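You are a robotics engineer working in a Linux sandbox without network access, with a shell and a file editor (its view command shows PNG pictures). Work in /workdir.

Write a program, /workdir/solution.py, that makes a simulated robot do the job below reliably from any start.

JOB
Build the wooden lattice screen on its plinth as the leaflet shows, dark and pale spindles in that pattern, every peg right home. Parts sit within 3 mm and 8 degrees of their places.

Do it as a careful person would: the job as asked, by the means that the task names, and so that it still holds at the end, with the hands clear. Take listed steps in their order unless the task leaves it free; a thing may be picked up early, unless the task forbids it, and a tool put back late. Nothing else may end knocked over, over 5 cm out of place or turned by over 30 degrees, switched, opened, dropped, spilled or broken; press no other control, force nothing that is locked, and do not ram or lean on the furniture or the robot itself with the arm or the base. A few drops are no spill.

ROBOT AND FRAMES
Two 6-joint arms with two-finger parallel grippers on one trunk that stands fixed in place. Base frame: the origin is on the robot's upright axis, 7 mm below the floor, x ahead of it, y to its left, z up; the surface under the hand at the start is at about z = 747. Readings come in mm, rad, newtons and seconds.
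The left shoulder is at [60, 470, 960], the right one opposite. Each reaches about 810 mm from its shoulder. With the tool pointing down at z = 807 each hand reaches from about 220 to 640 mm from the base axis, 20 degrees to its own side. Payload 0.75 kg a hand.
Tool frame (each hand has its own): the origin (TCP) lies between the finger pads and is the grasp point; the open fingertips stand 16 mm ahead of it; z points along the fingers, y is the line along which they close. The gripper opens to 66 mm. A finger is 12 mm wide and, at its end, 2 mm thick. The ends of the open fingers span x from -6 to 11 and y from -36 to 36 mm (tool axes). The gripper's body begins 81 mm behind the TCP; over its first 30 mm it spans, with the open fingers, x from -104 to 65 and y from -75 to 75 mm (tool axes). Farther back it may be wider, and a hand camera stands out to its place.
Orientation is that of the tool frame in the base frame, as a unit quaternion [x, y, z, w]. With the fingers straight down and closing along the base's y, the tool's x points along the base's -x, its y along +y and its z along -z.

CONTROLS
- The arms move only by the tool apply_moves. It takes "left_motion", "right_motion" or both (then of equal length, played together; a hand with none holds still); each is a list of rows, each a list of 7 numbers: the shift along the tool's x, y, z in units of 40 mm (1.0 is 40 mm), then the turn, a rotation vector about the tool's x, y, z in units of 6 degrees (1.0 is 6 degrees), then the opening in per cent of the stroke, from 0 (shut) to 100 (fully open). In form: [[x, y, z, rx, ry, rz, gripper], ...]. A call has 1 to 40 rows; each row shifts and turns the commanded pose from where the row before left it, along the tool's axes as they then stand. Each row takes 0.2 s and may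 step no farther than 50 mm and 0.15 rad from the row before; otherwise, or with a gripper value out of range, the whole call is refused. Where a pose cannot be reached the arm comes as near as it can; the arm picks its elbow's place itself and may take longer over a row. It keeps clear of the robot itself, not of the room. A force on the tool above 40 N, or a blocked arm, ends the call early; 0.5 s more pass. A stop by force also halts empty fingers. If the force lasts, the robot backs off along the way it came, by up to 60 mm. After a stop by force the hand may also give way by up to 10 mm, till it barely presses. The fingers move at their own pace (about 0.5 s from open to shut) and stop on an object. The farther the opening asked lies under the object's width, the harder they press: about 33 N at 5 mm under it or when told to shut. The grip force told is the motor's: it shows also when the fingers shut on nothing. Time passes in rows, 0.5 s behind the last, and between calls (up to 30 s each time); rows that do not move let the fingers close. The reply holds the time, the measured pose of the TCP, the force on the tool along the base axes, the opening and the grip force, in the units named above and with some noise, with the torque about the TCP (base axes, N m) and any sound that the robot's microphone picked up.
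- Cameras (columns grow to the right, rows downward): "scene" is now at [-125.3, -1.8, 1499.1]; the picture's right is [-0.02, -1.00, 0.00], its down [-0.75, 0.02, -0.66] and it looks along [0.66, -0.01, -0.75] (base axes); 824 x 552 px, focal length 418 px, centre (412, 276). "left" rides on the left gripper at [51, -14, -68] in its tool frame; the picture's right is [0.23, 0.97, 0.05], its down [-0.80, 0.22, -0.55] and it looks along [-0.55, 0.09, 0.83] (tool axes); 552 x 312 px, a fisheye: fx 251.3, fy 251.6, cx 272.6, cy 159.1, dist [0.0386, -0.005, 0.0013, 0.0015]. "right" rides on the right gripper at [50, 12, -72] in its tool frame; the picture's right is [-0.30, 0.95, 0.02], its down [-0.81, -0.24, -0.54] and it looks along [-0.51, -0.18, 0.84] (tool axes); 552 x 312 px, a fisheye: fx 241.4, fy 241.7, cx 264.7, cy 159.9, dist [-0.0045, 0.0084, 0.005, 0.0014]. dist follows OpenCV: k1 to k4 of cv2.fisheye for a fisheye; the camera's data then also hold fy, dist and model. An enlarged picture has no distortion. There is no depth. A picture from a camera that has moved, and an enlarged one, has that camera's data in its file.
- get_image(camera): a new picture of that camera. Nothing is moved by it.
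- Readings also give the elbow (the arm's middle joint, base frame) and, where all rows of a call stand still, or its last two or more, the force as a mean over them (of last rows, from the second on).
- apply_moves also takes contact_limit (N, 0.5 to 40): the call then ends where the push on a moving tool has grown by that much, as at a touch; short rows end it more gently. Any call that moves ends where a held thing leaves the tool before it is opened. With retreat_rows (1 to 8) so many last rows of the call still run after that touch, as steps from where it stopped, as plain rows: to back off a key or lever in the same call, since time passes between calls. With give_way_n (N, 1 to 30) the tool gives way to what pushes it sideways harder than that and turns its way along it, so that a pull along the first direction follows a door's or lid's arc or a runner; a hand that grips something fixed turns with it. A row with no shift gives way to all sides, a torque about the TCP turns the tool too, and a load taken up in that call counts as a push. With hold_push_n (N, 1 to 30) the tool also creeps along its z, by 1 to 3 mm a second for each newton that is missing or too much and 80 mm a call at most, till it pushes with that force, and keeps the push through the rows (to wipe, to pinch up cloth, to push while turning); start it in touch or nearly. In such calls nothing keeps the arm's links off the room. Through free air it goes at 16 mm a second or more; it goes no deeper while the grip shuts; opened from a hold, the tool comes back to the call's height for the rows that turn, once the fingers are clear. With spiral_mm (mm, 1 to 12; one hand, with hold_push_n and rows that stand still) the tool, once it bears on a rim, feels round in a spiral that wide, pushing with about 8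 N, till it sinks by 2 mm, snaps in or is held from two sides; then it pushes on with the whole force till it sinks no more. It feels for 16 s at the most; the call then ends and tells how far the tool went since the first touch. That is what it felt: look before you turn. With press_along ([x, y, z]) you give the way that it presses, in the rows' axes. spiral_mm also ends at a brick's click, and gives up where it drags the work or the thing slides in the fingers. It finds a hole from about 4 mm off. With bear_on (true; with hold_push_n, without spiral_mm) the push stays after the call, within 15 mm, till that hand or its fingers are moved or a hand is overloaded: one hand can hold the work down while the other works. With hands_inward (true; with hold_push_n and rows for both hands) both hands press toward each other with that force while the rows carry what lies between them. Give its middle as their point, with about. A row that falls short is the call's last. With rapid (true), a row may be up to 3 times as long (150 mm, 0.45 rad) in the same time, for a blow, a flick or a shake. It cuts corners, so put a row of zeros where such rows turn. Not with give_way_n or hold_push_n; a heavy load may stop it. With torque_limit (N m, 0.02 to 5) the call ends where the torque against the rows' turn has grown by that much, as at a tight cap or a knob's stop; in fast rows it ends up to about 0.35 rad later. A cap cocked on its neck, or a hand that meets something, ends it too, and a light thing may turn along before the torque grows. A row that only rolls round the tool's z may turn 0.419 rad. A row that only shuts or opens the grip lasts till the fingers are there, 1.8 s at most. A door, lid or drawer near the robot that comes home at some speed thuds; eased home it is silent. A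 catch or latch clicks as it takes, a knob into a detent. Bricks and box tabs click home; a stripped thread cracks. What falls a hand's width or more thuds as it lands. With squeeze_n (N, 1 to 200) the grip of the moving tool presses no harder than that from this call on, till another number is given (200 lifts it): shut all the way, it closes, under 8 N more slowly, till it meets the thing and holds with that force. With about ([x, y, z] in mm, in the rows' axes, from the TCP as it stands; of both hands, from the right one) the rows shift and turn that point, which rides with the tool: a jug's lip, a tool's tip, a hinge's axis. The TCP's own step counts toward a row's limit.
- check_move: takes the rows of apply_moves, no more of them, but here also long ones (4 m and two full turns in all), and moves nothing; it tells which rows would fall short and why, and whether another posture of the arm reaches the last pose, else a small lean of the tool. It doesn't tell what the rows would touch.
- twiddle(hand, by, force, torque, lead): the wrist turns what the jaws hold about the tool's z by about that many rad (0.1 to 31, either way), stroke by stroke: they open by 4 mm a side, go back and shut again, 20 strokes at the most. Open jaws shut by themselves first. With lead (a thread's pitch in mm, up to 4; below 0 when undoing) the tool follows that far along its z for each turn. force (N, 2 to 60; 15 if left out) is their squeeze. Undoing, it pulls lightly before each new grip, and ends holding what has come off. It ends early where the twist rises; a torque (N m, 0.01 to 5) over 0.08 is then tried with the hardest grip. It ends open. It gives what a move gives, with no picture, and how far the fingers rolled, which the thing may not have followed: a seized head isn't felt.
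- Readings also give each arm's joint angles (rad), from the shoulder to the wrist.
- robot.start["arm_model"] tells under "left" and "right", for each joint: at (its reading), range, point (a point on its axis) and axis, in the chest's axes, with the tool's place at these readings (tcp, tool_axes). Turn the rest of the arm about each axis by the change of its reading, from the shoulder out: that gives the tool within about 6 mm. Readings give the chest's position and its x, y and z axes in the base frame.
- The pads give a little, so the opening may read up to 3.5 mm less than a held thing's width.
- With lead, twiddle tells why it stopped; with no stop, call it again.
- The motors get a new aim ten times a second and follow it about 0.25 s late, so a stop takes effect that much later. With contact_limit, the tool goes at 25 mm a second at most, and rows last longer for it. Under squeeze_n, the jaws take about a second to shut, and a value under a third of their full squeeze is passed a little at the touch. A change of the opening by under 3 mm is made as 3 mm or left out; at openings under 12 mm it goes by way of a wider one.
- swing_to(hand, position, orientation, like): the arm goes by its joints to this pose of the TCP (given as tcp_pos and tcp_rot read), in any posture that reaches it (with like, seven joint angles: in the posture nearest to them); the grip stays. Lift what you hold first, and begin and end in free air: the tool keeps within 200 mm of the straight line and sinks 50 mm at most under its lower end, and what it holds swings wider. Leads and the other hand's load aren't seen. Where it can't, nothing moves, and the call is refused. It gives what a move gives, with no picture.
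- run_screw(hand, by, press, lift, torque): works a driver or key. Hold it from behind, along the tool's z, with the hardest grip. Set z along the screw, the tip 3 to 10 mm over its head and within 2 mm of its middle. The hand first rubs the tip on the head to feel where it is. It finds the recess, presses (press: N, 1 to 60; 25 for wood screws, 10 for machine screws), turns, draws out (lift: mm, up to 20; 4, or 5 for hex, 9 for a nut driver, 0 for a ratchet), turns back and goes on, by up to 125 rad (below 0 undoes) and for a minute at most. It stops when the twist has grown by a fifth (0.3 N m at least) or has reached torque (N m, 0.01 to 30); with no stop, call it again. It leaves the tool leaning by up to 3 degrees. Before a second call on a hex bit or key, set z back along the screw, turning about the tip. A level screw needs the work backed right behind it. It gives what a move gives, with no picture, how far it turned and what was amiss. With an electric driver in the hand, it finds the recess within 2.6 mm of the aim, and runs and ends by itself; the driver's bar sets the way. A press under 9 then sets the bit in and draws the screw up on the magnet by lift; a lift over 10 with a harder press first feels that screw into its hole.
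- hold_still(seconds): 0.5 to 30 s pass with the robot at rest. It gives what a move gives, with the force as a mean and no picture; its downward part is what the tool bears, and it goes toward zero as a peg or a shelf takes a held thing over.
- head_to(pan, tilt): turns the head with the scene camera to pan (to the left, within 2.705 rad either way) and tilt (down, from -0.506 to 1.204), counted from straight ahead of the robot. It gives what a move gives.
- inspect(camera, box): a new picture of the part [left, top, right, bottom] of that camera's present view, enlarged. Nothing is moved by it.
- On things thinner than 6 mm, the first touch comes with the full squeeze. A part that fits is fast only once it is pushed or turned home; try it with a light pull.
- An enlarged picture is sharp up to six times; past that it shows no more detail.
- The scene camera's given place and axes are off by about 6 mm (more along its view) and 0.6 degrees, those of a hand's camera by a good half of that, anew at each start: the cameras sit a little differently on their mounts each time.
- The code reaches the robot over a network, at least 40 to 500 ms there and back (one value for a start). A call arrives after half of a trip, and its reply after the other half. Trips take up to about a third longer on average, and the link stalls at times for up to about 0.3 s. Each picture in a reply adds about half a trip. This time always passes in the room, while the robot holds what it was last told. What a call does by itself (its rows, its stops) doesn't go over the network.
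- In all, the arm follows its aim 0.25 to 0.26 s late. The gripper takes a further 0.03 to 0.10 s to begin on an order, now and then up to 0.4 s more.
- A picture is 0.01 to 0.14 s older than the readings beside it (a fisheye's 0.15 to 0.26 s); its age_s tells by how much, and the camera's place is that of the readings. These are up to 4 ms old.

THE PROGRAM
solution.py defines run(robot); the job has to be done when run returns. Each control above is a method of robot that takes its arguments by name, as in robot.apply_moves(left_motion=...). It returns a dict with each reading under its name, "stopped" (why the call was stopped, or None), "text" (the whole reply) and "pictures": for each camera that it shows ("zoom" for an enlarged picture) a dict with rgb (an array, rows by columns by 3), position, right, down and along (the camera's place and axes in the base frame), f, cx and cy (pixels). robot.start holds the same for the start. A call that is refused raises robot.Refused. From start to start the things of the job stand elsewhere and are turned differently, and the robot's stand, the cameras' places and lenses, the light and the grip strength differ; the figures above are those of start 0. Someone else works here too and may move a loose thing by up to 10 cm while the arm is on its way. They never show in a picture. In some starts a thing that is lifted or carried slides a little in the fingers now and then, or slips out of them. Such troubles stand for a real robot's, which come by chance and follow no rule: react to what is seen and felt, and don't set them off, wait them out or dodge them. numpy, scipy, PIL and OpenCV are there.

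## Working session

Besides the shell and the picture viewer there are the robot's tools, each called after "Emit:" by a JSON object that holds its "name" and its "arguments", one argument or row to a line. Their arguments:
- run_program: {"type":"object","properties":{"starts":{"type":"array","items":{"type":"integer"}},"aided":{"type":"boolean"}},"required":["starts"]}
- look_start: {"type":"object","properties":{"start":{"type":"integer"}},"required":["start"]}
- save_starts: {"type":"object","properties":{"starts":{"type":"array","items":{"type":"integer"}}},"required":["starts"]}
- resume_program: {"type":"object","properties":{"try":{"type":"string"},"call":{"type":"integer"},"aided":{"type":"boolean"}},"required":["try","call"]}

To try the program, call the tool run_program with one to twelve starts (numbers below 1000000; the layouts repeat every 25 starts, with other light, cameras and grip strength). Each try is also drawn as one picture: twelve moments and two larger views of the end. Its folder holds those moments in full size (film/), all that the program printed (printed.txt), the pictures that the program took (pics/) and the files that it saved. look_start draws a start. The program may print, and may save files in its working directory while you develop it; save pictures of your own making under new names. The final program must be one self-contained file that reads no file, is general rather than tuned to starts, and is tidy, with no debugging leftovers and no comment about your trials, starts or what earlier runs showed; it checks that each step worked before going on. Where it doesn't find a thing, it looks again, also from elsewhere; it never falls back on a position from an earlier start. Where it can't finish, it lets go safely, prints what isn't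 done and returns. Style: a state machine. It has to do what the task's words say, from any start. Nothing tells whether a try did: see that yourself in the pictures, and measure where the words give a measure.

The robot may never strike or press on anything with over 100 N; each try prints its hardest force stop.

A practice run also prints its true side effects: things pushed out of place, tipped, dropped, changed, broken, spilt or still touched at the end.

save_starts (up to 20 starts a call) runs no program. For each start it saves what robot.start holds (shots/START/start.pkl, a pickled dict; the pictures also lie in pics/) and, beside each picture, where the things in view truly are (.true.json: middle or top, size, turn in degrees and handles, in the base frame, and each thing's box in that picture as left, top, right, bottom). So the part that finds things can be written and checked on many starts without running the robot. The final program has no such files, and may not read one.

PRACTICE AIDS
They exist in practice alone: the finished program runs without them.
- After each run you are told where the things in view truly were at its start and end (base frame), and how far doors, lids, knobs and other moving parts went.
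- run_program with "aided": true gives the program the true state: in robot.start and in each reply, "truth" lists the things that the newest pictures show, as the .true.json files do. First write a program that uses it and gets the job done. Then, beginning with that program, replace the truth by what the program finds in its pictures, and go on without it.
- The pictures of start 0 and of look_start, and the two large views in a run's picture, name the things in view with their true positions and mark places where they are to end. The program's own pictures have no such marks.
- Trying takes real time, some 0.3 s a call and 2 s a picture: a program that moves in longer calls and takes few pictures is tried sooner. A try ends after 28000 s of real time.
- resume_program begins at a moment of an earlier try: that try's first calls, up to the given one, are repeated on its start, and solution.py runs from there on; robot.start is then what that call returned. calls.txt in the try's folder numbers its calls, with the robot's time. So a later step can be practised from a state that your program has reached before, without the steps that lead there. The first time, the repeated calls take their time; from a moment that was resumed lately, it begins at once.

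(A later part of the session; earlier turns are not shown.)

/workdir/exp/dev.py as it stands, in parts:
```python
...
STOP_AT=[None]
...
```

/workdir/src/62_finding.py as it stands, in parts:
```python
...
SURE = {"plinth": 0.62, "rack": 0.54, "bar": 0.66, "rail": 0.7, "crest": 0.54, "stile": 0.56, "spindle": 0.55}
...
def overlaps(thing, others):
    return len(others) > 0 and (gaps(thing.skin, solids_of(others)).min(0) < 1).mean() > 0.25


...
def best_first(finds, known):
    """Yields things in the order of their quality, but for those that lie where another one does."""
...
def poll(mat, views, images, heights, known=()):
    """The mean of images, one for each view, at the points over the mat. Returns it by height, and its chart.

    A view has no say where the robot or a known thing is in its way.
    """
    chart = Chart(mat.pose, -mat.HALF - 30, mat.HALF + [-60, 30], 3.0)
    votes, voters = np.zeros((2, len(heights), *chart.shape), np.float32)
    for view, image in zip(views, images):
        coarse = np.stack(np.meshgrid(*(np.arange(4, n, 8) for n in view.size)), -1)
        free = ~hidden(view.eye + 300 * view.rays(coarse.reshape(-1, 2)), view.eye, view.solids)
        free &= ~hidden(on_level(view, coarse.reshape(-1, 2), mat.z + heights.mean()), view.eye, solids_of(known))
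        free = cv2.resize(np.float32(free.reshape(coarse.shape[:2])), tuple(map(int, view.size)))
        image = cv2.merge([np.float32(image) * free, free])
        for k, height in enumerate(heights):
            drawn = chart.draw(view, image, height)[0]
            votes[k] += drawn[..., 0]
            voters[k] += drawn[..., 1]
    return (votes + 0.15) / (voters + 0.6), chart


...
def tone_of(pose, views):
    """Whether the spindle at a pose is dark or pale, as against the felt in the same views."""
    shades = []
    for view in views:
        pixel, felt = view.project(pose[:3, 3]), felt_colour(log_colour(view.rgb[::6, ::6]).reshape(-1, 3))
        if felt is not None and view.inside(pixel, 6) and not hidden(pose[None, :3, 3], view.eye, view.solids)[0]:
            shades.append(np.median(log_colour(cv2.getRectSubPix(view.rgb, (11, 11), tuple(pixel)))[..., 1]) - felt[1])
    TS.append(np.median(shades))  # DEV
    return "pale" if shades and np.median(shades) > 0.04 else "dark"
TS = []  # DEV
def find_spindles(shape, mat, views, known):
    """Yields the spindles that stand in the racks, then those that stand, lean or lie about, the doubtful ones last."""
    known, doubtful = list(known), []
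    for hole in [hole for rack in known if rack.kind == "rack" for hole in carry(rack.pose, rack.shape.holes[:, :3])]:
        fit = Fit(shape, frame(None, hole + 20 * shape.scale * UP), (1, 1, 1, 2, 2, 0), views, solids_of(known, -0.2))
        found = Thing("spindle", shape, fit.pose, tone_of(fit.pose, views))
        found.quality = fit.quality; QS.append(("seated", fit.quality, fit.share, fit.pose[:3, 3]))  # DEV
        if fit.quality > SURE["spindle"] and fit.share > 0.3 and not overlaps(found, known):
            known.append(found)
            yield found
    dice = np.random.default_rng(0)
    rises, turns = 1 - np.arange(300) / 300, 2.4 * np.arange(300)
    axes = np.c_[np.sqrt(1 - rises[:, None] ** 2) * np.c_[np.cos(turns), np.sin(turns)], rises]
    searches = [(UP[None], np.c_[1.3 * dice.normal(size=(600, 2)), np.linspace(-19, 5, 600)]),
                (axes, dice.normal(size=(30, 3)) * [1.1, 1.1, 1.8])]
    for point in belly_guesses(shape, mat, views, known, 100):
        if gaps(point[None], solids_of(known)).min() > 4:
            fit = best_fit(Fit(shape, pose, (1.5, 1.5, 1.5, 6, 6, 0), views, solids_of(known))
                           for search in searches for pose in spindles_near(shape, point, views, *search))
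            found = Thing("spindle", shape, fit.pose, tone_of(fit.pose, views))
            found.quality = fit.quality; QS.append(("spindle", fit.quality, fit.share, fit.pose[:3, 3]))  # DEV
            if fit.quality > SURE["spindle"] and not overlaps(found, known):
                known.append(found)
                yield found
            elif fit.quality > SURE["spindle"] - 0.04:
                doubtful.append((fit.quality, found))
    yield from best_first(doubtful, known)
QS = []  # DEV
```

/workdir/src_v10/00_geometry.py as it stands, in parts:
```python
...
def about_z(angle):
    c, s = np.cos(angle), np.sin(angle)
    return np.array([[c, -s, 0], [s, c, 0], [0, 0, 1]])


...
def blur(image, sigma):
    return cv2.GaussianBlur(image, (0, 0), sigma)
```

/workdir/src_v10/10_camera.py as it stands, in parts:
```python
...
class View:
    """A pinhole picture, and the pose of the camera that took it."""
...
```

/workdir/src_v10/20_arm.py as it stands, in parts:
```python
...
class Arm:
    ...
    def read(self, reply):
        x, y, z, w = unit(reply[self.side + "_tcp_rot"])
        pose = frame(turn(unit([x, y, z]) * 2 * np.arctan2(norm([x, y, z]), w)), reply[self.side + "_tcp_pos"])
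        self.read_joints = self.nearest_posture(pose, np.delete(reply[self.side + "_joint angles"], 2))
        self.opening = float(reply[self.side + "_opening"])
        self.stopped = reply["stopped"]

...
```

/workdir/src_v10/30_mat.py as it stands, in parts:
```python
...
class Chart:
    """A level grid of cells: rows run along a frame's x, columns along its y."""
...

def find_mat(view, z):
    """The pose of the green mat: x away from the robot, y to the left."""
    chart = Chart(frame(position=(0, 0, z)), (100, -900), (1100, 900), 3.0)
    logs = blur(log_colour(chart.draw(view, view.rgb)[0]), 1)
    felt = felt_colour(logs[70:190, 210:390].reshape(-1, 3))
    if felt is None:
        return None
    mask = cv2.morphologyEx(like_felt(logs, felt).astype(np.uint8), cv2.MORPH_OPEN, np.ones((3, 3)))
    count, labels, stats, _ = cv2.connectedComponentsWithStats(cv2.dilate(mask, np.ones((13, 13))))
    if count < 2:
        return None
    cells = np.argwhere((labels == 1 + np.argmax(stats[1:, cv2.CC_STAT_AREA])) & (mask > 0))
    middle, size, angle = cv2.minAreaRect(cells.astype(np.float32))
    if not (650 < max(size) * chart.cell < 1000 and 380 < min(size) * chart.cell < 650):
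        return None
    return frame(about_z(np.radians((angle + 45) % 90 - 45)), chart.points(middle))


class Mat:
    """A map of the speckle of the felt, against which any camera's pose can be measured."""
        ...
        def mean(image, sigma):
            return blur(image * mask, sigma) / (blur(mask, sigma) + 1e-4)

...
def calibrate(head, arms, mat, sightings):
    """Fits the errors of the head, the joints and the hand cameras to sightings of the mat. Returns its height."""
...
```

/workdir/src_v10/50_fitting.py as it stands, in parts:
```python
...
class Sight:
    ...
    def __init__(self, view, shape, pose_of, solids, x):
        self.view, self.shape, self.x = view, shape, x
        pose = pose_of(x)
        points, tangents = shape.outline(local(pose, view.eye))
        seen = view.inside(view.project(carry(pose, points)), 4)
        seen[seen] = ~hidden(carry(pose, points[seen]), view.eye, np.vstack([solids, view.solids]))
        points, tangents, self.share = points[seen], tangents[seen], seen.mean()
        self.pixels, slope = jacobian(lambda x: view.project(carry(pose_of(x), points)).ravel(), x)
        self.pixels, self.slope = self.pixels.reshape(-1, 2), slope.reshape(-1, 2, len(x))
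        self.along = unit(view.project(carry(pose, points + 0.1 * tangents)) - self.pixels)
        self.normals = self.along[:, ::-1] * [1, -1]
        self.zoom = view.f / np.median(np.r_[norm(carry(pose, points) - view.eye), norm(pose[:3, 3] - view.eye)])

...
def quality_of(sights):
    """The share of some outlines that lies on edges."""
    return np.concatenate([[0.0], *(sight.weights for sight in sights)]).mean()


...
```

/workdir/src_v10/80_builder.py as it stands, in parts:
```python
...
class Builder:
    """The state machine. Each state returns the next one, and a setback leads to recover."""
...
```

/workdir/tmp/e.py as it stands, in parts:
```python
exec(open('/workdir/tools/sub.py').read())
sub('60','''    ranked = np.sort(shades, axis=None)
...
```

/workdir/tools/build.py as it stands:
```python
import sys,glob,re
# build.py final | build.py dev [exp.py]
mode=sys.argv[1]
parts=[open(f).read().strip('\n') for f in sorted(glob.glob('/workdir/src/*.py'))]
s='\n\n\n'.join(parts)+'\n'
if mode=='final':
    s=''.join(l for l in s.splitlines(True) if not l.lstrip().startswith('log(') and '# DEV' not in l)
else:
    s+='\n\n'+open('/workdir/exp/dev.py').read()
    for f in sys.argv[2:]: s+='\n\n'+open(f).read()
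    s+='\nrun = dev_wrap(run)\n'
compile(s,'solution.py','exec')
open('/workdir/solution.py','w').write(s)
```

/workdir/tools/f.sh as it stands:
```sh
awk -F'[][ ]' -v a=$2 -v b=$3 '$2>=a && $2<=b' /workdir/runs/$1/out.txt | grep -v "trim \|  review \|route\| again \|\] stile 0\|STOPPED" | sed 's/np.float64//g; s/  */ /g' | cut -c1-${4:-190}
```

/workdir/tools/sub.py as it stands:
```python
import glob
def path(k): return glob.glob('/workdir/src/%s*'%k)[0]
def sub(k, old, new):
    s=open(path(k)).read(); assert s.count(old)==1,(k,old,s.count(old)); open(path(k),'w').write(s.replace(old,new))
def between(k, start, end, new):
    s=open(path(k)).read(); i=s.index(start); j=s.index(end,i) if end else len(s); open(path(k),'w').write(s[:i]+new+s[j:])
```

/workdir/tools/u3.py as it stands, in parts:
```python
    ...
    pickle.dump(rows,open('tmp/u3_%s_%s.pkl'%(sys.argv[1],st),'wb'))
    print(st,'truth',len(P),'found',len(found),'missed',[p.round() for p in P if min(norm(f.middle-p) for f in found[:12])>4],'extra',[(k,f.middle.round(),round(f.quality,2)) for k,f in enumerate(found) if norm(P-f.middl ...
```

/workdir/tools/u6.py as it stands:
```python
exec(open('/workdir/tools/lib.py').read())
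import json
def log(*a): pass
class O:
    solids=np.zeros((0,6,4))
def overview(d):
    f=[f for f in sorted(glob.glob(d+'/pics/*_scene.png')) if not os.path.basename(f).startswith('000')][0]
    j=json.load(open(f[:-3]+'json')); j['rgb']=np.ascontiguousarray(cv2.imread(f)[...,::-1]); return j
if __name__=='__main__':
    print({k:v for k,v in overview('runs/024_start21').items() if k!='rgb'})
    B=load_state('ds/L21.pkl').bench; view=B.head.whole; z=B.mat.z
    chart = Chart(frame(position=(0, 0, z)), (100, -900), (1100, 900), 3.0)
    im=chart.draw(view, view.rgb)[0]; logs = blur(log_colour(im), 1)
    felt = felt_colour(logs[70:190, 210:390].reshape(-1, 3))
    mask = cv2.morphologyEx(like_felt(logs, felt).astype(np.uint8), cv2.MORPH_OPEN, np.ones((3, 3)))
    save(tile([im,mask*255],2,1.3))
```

View /workdir/tmp/a.png

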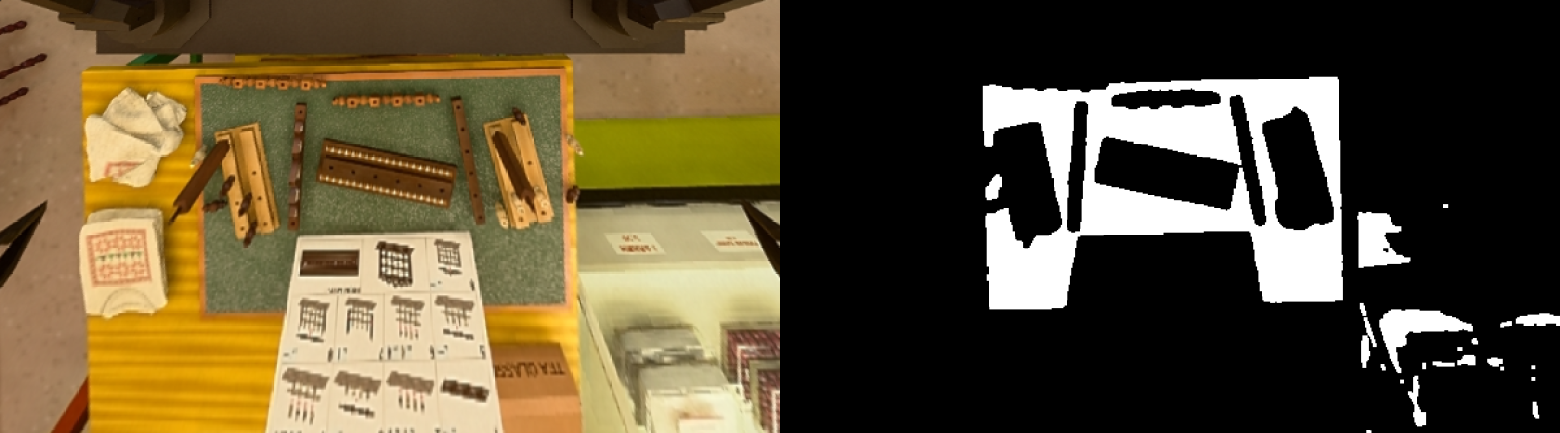

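```bash
cd /workdir && python3 - <<'E'
exec(open('/workdir/tools/sub.py').read())
between('30','''    count, labels, stats, _ = cv2.connectedComponentsWithStats(cv2.dilate''','''    middle, size, angle = cv2.minAreaRect''','''    _, labels, _, centres = cv2.connectedComponentsWithStats(mask)
    patches = np.flatnonzero(in_fullest_box(centres[:, ::-1], np.argwhere(mask), (Mat.HALF - 15) / chart.cell))
    cells = np.argwhere(np.isin(labels, patches) & (mask > 0))
    if len(cells) < 3:
        return None
''')
sub('30','''def find_mat(view, z):''','''def in_fullest_box(points, cells, half):
    """Which points lie in the rectangle of a given half size that holds the most of some cells."""
    boxes, edges = [], np.arange(-400, 700, 2)
    for axes in (about_z(angle)[:2, :2] for angle in np.radians(np.arange(-36, 37, 2))):
        counts = np.histogram2d(*(cells @ axes).T, edges)[0]
        counts = cv2.blur(counts, tuple(int(n) for n in half[::-1]), borderType=cv2.BORDER_CONSTANT)
        middle = edges[list(np.unravel_index(counts.argmax(), counts.shape))]
        boxes.append((counts.max(), (np.abs(points @ axes - middle) < half).all(1)))
    return max(boxes, key=lambda box: box[0])[1]


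def find_mat(view, z):''')
sub('62','Chart(mat.pose, -mat.HALF - 30, mat.HALF + [-60, 30], 3.0)','Chart(mat.pose, -mat.HALF - [30, 60], mat.HALF + [-60, 60], 3.0)')
sub('50','points[seen], tangents[seen], seen.mean()','points[seen], tangents[seen], seen.sum() / max(len(seen), 1)')
sub('62','''            if fit.quality > SURE["spindle"] and not overlaps(found, known):
                known.append(found)
                yield found
            elif''','''            if len(fit.sights) < 2 or np.median([quality_of([sight]) for sight in fit.sights]) < 0.42:
                continue
            if fit.quality > SURE["spindle"] and not overlaps(found, known):
                known.append(found)
                yield found
            elif''') if 0 else None
E
cat > tools/u7.py <<'E'
__name__='x'; exec(open('/workdir/tools/u6.py').read())
old={}; 
for f in sorted(glob.glob('src_v10/[0-3]*.py')): exec(open(f).read(),old)
class H:
    blinds=np.zeros((0,6,4))
    def true_camera(s,p): return p
SZ=[]; _m=cv2.minAreaRect
def m(c): r=_m(c); SZ.append(np.sort(r[1])*3); return r
cv2.minAreaRect=m
seen=set(); rows=[]
for d in sorted(glob.glob('runs/0[1-3]*_start*'),reverse=True):
    st=int(d.split('start')[1])
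    if st in seen or int(d[5:8]) not in(16,24,25,30,33,34,35,36,37): continue
    try: v=View(overview(d),H())
    except IndexError: continue
    seen.add(st); t0=time.time(); a=find_mat(v,750.); dt=time.time()-t0; sa=SZ[-1]; b=old['find_mat'](v,750.); sb=SZ[-1]
    rows.append(sa)
    if a is None or b is None or abs(sa-sb).max()>3: print(st,sa,sb,None if a is None else a[:2,3],None if b is None else b[:2,3])
rows=np.array(rows); print(len(rows),rows.min(0),rows.max(0),(rows[:,1]/rows[:,0]).min(),(rows[:,1]/rows[:,0]).max(),dt)
E
python3 tools/u7.py
```

```text
44 [501.49 822.9 ] [476.15 824.7 ] [471.71 -82.23] [479.28 -81.83]
33 [528.39 832.55] [530.14 874.12] [593.59  47.36] [591.58  68.14]
21 [519.01 818.55] [519.01 971.57] [536.73 -22.66] [535.07  53.84]
19 [490.84 813.9 ] [467.9  812.89] [456.   -91.32] [465.37 -92.12]
81 [490.84 797.09] [537.32 846.02] 1.5560136702364344 1.658162564423333 0.11145496368408203
```

```bash
cd /workdir && python3 - <<'E'
exec(open('/workdir/tools/sub.py').read())
sub('62','np.c_[1.3 * dice.normal(size=(600, 2)), np.linspace(-19, 5, 600)]','np.c_[1.3 * dice.normal(size=(900, 2)), np.linspace(-19, 14, 900)]')
sub('62','''            if fit.quality > SURE["spindle"] and not overlaps(found, known):
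                known.append(found)
                yield found
            elif fit.quality > SURE["spindle"] - 0.04:
                doubtful.append((fit.quality, found))
''','''            close = [sight for sight in fit.sights if isinstance(sight.view.owner, Arm)]
            by_hand, by_head = quality_of(close), quality_of([sight for sight in fit.sights if sight not in close])
            if fit.quality > SURE["spindle"] and by_hand > 0.42 and not overlaps(found, known):
                known.append(found)
                yield found
            elif max(fit.quality + 0.04, by_head - 0.08) > SURE["spindle"] and (by_hand > 0.42 or not close):
                doubtful.append((fit.quality, found))
''')
sub('62','''    """Yields the spindles that stand in the racks, then those that stand, lean or lie about, the doubtful ones last."""
''','''    """Yields the spindles that stand in the racks, then those that stand, lean or lie about, the doubtful ones last.

    The head alone cannot tell how far off a spindle is, so a find is sure only if the hands' cameras agree.
    """
''')
E
sed -i "s/if norm(P-f.middle).min()>4\]/if norm(P-f.middle).min()>4 and f.quality<.6]/" tools/u3.py
export OMP_NUM_THREADS=1 OPENBLAS_NUM_THREADS=1; (python3 tools/u3.py new 73 $(seq 0 11) > tmp/u3a.txt 2>&1 & python3 tools/u3.py new $(seq 12 23) > tmp/u3b.txt 2>&1; wait); cat tmp/u3a.txt tmp/u3b.txt | sed 's/array//g; s/np.float64//g'
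```

```text
73 truth 11 found 12 missed [] extra [(11, ([418., 293., 759.]), (0.55))] 22s
numpy/_core/fromnumeric.py:3860: RuntimeWarning: Mean of empty slice.
  return _methods._mean(a, axis=axis, dtype=dtype,
numpy/_core/_methods.py:144: RuntimeWarning: invalid value encountered in scalar divide
  ret = ret.dtype.type(ret / rcount)
0 truth 11 found 12 missed [] extra [] 14s
1 truth 11 found 12 missed [] extra [] 24s
2 truth 11 found 12 missed [] extra [] 20s
3 truth 11 found 12 missed [] extra [] 27s
4 truth 11 found 12 missed [] extra [] 22s
5 truth 11 found 12 missed [] extra [] 23s
6 truth 11 found 12 missed [] extra [] 21s
7 truth 11 found 12 missed [] extra [] 24s
8 truth 11 found 12 missed [] extra [] 18s
9 truth 11 found 12 missed [] extra [] 12s
10 truth 12 found 12 missed [] extra [] 21s
11 truth 11 found 12 missed [] extra [] 17s
numpy/_core/fromnumeric.py:3860: RuntimeWarning: Mean of empty slice.
  return _methods._mean(a, axis=axis, dtype=dtype,
numpy/_core/_methods.py:144: RuntimeWarning: invalid value encountered in scalar divide
  ret = ret.dtype.type(ret / rcount)
12 truth 11 found 12 missed [] extra [] 13s
13 truth 11 found 12 missed [] extra [] 19s
14 truth 11 found 12 missed [] extra [] 14s
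15 truth 11 found 12 missed [] extra [] 20s
16 truth 11 found 12 missed [] extra [] 19s
17 truth 11 found 12 missed [] extra [] 23s
18 truth 11 found 12 missed [] extra [] 17s
19 truth 11 found 12 missed [] extra [] 21s
20 truth 11 found 12 missed [] extra [] 23s
21 truth 11 found 12 missed [([ 491., -415.,  776.])] extra [] 19s
22 truth 11 found 12 missed [] extra [] 17s
23 truth 11 found 13 missed [([338., 282., 777.])] extra [(10, ([418., 293., 759.]), (0.56))] 18s
```

```bash
cd /workdir && python3 - <<'E'
exec(open('/workdir/tools/sub.py').read())
sub('62','''                doubtful.append((fit.quality, found))
    yield from best_first(doubtful, known)
QS''','''                doubtful.append((fit.quality + by_hand, found))
    yield from best_first(doubtful, known)
QS''')
sub('62','''    TS.append(np.median(shades))  # DEV
''','')
E
sed -i "s/ and f.quality<.6\]/]/" tools/u3.py; (python3 -W error::RuntimeWarning tools/u3.py new 21 0 & python3 -W error::RuntimeWarning tools/u3.py new 23 12; wait) 2>&1 | sed 's/array//g; s/np.float64//g'
```

```text
23 truth 11 found 13 missed [] extra [(10, ([418., 293., 759.]), (0.56)), (12, ([218.,  88., 762.]), (0.64))] 46s
21 truth 11 found 12 missed [([ 491., -415.,  776.])] extra [(3, ([ 492., -417.,  785.]), (0.64)), (11, ([538., 414., 759.]), (0.67))] 50s
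12 truth 11 found 12 missed [] extra [(4, ([603., 170., 785.]), (0.65))] 33s
0 truth 11 found 12 missed [] extra [(4, ([483., 383., 790.]), (0.68))] 31s
```

```bash
cd /workdir && cat > exp/u2.py <<'E'
def run(robot):
    b=Builder(robot); b.calibrate(); b.setbacks=1
    STOP_AT[0]=lambda b,n: n=='choose' and len(b.bench.built)>=3
    b.run()
E
python3 tools/build.py dev exp/u2.py
```

```text
(no output)
```

Emit:
{"name": "run_program", "arguments": {
  "starts": [21],
  "aided": true
}}

```text
start 21: the program ran to its end; ended at 393 s after 254 calls; force stops 0; side effects: none; picture: runs/039_start21/film.png
truly, at the start (base frame, mm): screen plinth middle [485.0, -10.0, 762.0], turned -102.0 degrees; grooved stile middle [393.0, 242.0, 854.0], turned -29.0 degrees; grooved stile middle [411.0, -375.0, 854.0], turned -78.0 degrees; dark spindle middle [595.0, -309.0, 783.0], turned -13.0 degrees; pale spindle middle [402.0, 406.0, 778.0], turned -95.0 degrees; pale spindle middle [525.0, 278.0, 786.0], turned 166.0 degrees; dark spindle middle [531.0, -320.0, 783.0], turned -177.0 degrees; turned bar middle [314.0, -11.0, 760.0], turned -89.0 degrees; pale spindle middle [427.0, -424.0, 778.0], turned -89.0 degrees; dark spindle middle [341.0, 285.0, 778.0], turned -117.0 degrees; dark spindle middle [556.0, -401.0, 760.0], turned 12.0 degrees; pale spindle middle [559.0, 245.0, 778.0], turned 133.0 degrees; turned bar middle [275.0, -268.0, 760.0], turned -91.0 degrees; dark spindle middle [487.0, -359.0, 786.0], turned -53.0 degrees; pale spindle middle [511.0, 329.0, 786.0], turned 161.0 degrees; pale spindle middle [483.0, -416.0, 778.0], turned -11.0 degrees
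truly, at the end (base frame, mm): screen plinth middle [485.0, -10.0, 762.0], turned -102.0 degrees; grooved stile middle [393.0, 242.0, 854.0], turned -29.0 degrees; grooved stile middle [411.0, -375.0, 854.0], turned -78.0 degrees; dark spindle middle [595.0, -309.0, 783.0], turned -13.0 degrees; pale spindle middle [490.0, 15.0, 793.0], turned -134.0 degrees; pale spindle middle [525.0, 278.0, 786.0], turned 166.0 degrees; dark spindle middle [531.0, -320.0, 783.0], turned -177.0 degrees; turned bar middle [314.0, -11.0, 760.0], turned -89.0 degrees; pale spindle middle [427.0, -424.0, 778.0], turned -89.0 degrees; dark spindle middle [341.0, 285.0, 778.0], turned -117.0 degrees; dark spindle middle [556.0, -401.0, 760.0], turned 12.0 degrees; pale spindle middle [559.0, 245.0, 778.0], turned 133.0 degrees; turned bar middle [275.0, -268.0, 760.0], turned -91.0 degrees; dark spindle middle [487.0, -359.0, 786.0], turned -53.0 degrees; pale spindle middle [511.0, 329.0, 786.0], turned 161.0 degrees; pale spindle middle [480.0, -34.0, 793.0], turned -48.0 degrees
```

```bash
cd /workdir && grep "located\|\] z \|missing\|EXC\|SETBACK\|plinth\|AGAIN\|check" runs/039_start21/out.txt | cut -c1-190; python3 tools/build.py final && python3 tools/names.py && awk 'length>120' solution.py | wc -l; diff final_v10.py solution.py | grep -c '^[<>]'; cp -r src src_v11; cp solution.py final_v11.py
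```

```text
[49 65s] located 8 of 8
[49 65s] z 750.2314988053035 [ 0.27  0.28 -0.25 -1.27 -1.87  0.77] [-0.83 -0.26  0.28  2.12 -2.23  0.38]
[85 127s] located 18 of 18
[85 127s] z 748.2158260110521 [ 0.43  0.08  0.01 -1.24 -2.02  1.08] [-0.8   0.04  0.27  2.01 -2.43  0.25]
[85 127s] located 18 of 18
[85 127s] z 748.094950924266 [ 0.42  0.08  0.04 -1.22 -2.04  1.07] [-0.79  0.04  0.28  2.01 -2.44  0.26]
[133 194s] located 8 of 8
[133 194s] z 749.8187917386118 [ 0.19  0.28 -0.19 -1.3  -1.92  0.69] [-0.84 -0.14  0.17  2.1  -2.22  0.33]
[169 256s] located 18 of 18
[169 256s] z 748.6198701362404 [ 0.39  0.15 -0.14 -1.25 -1.93  1.07] [-0.8   0.13  0.1   2.   -2.36  0.23]
[169 256s] located 18 of 18
[169 256s] z 748.6799453904785 [ 0.4   0.13 -0.11 -1.25 -1.94  1.08] [-0.8   0.11  0.11  2.01 -2.35  0.23]
[178 256s] plinth 0.7554490283390087 0.9737488063642624 [492.54  -8.76 748.48] 748.6799453904785
[178 256s] missing {}
[217 343s]   check [(170, 0.78), (49, 0.81)] [-0.45 -0.01  0.28 -0.85  0.01  0.12]
[254 392s]   check [(162, 0.71), (99, 0.75)] [ 0.02 -0.12  0.21  0.32 -0.    0.33]
undefined set()
attrs ['Refused', '__name__', 'apply_moves', 'default_rng', 'get_image', 'head_to', 'hold_still', 'inspect', 'solve', 'svd', 'swing_to']
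unused ['__str__', '__call__']
0
57
```

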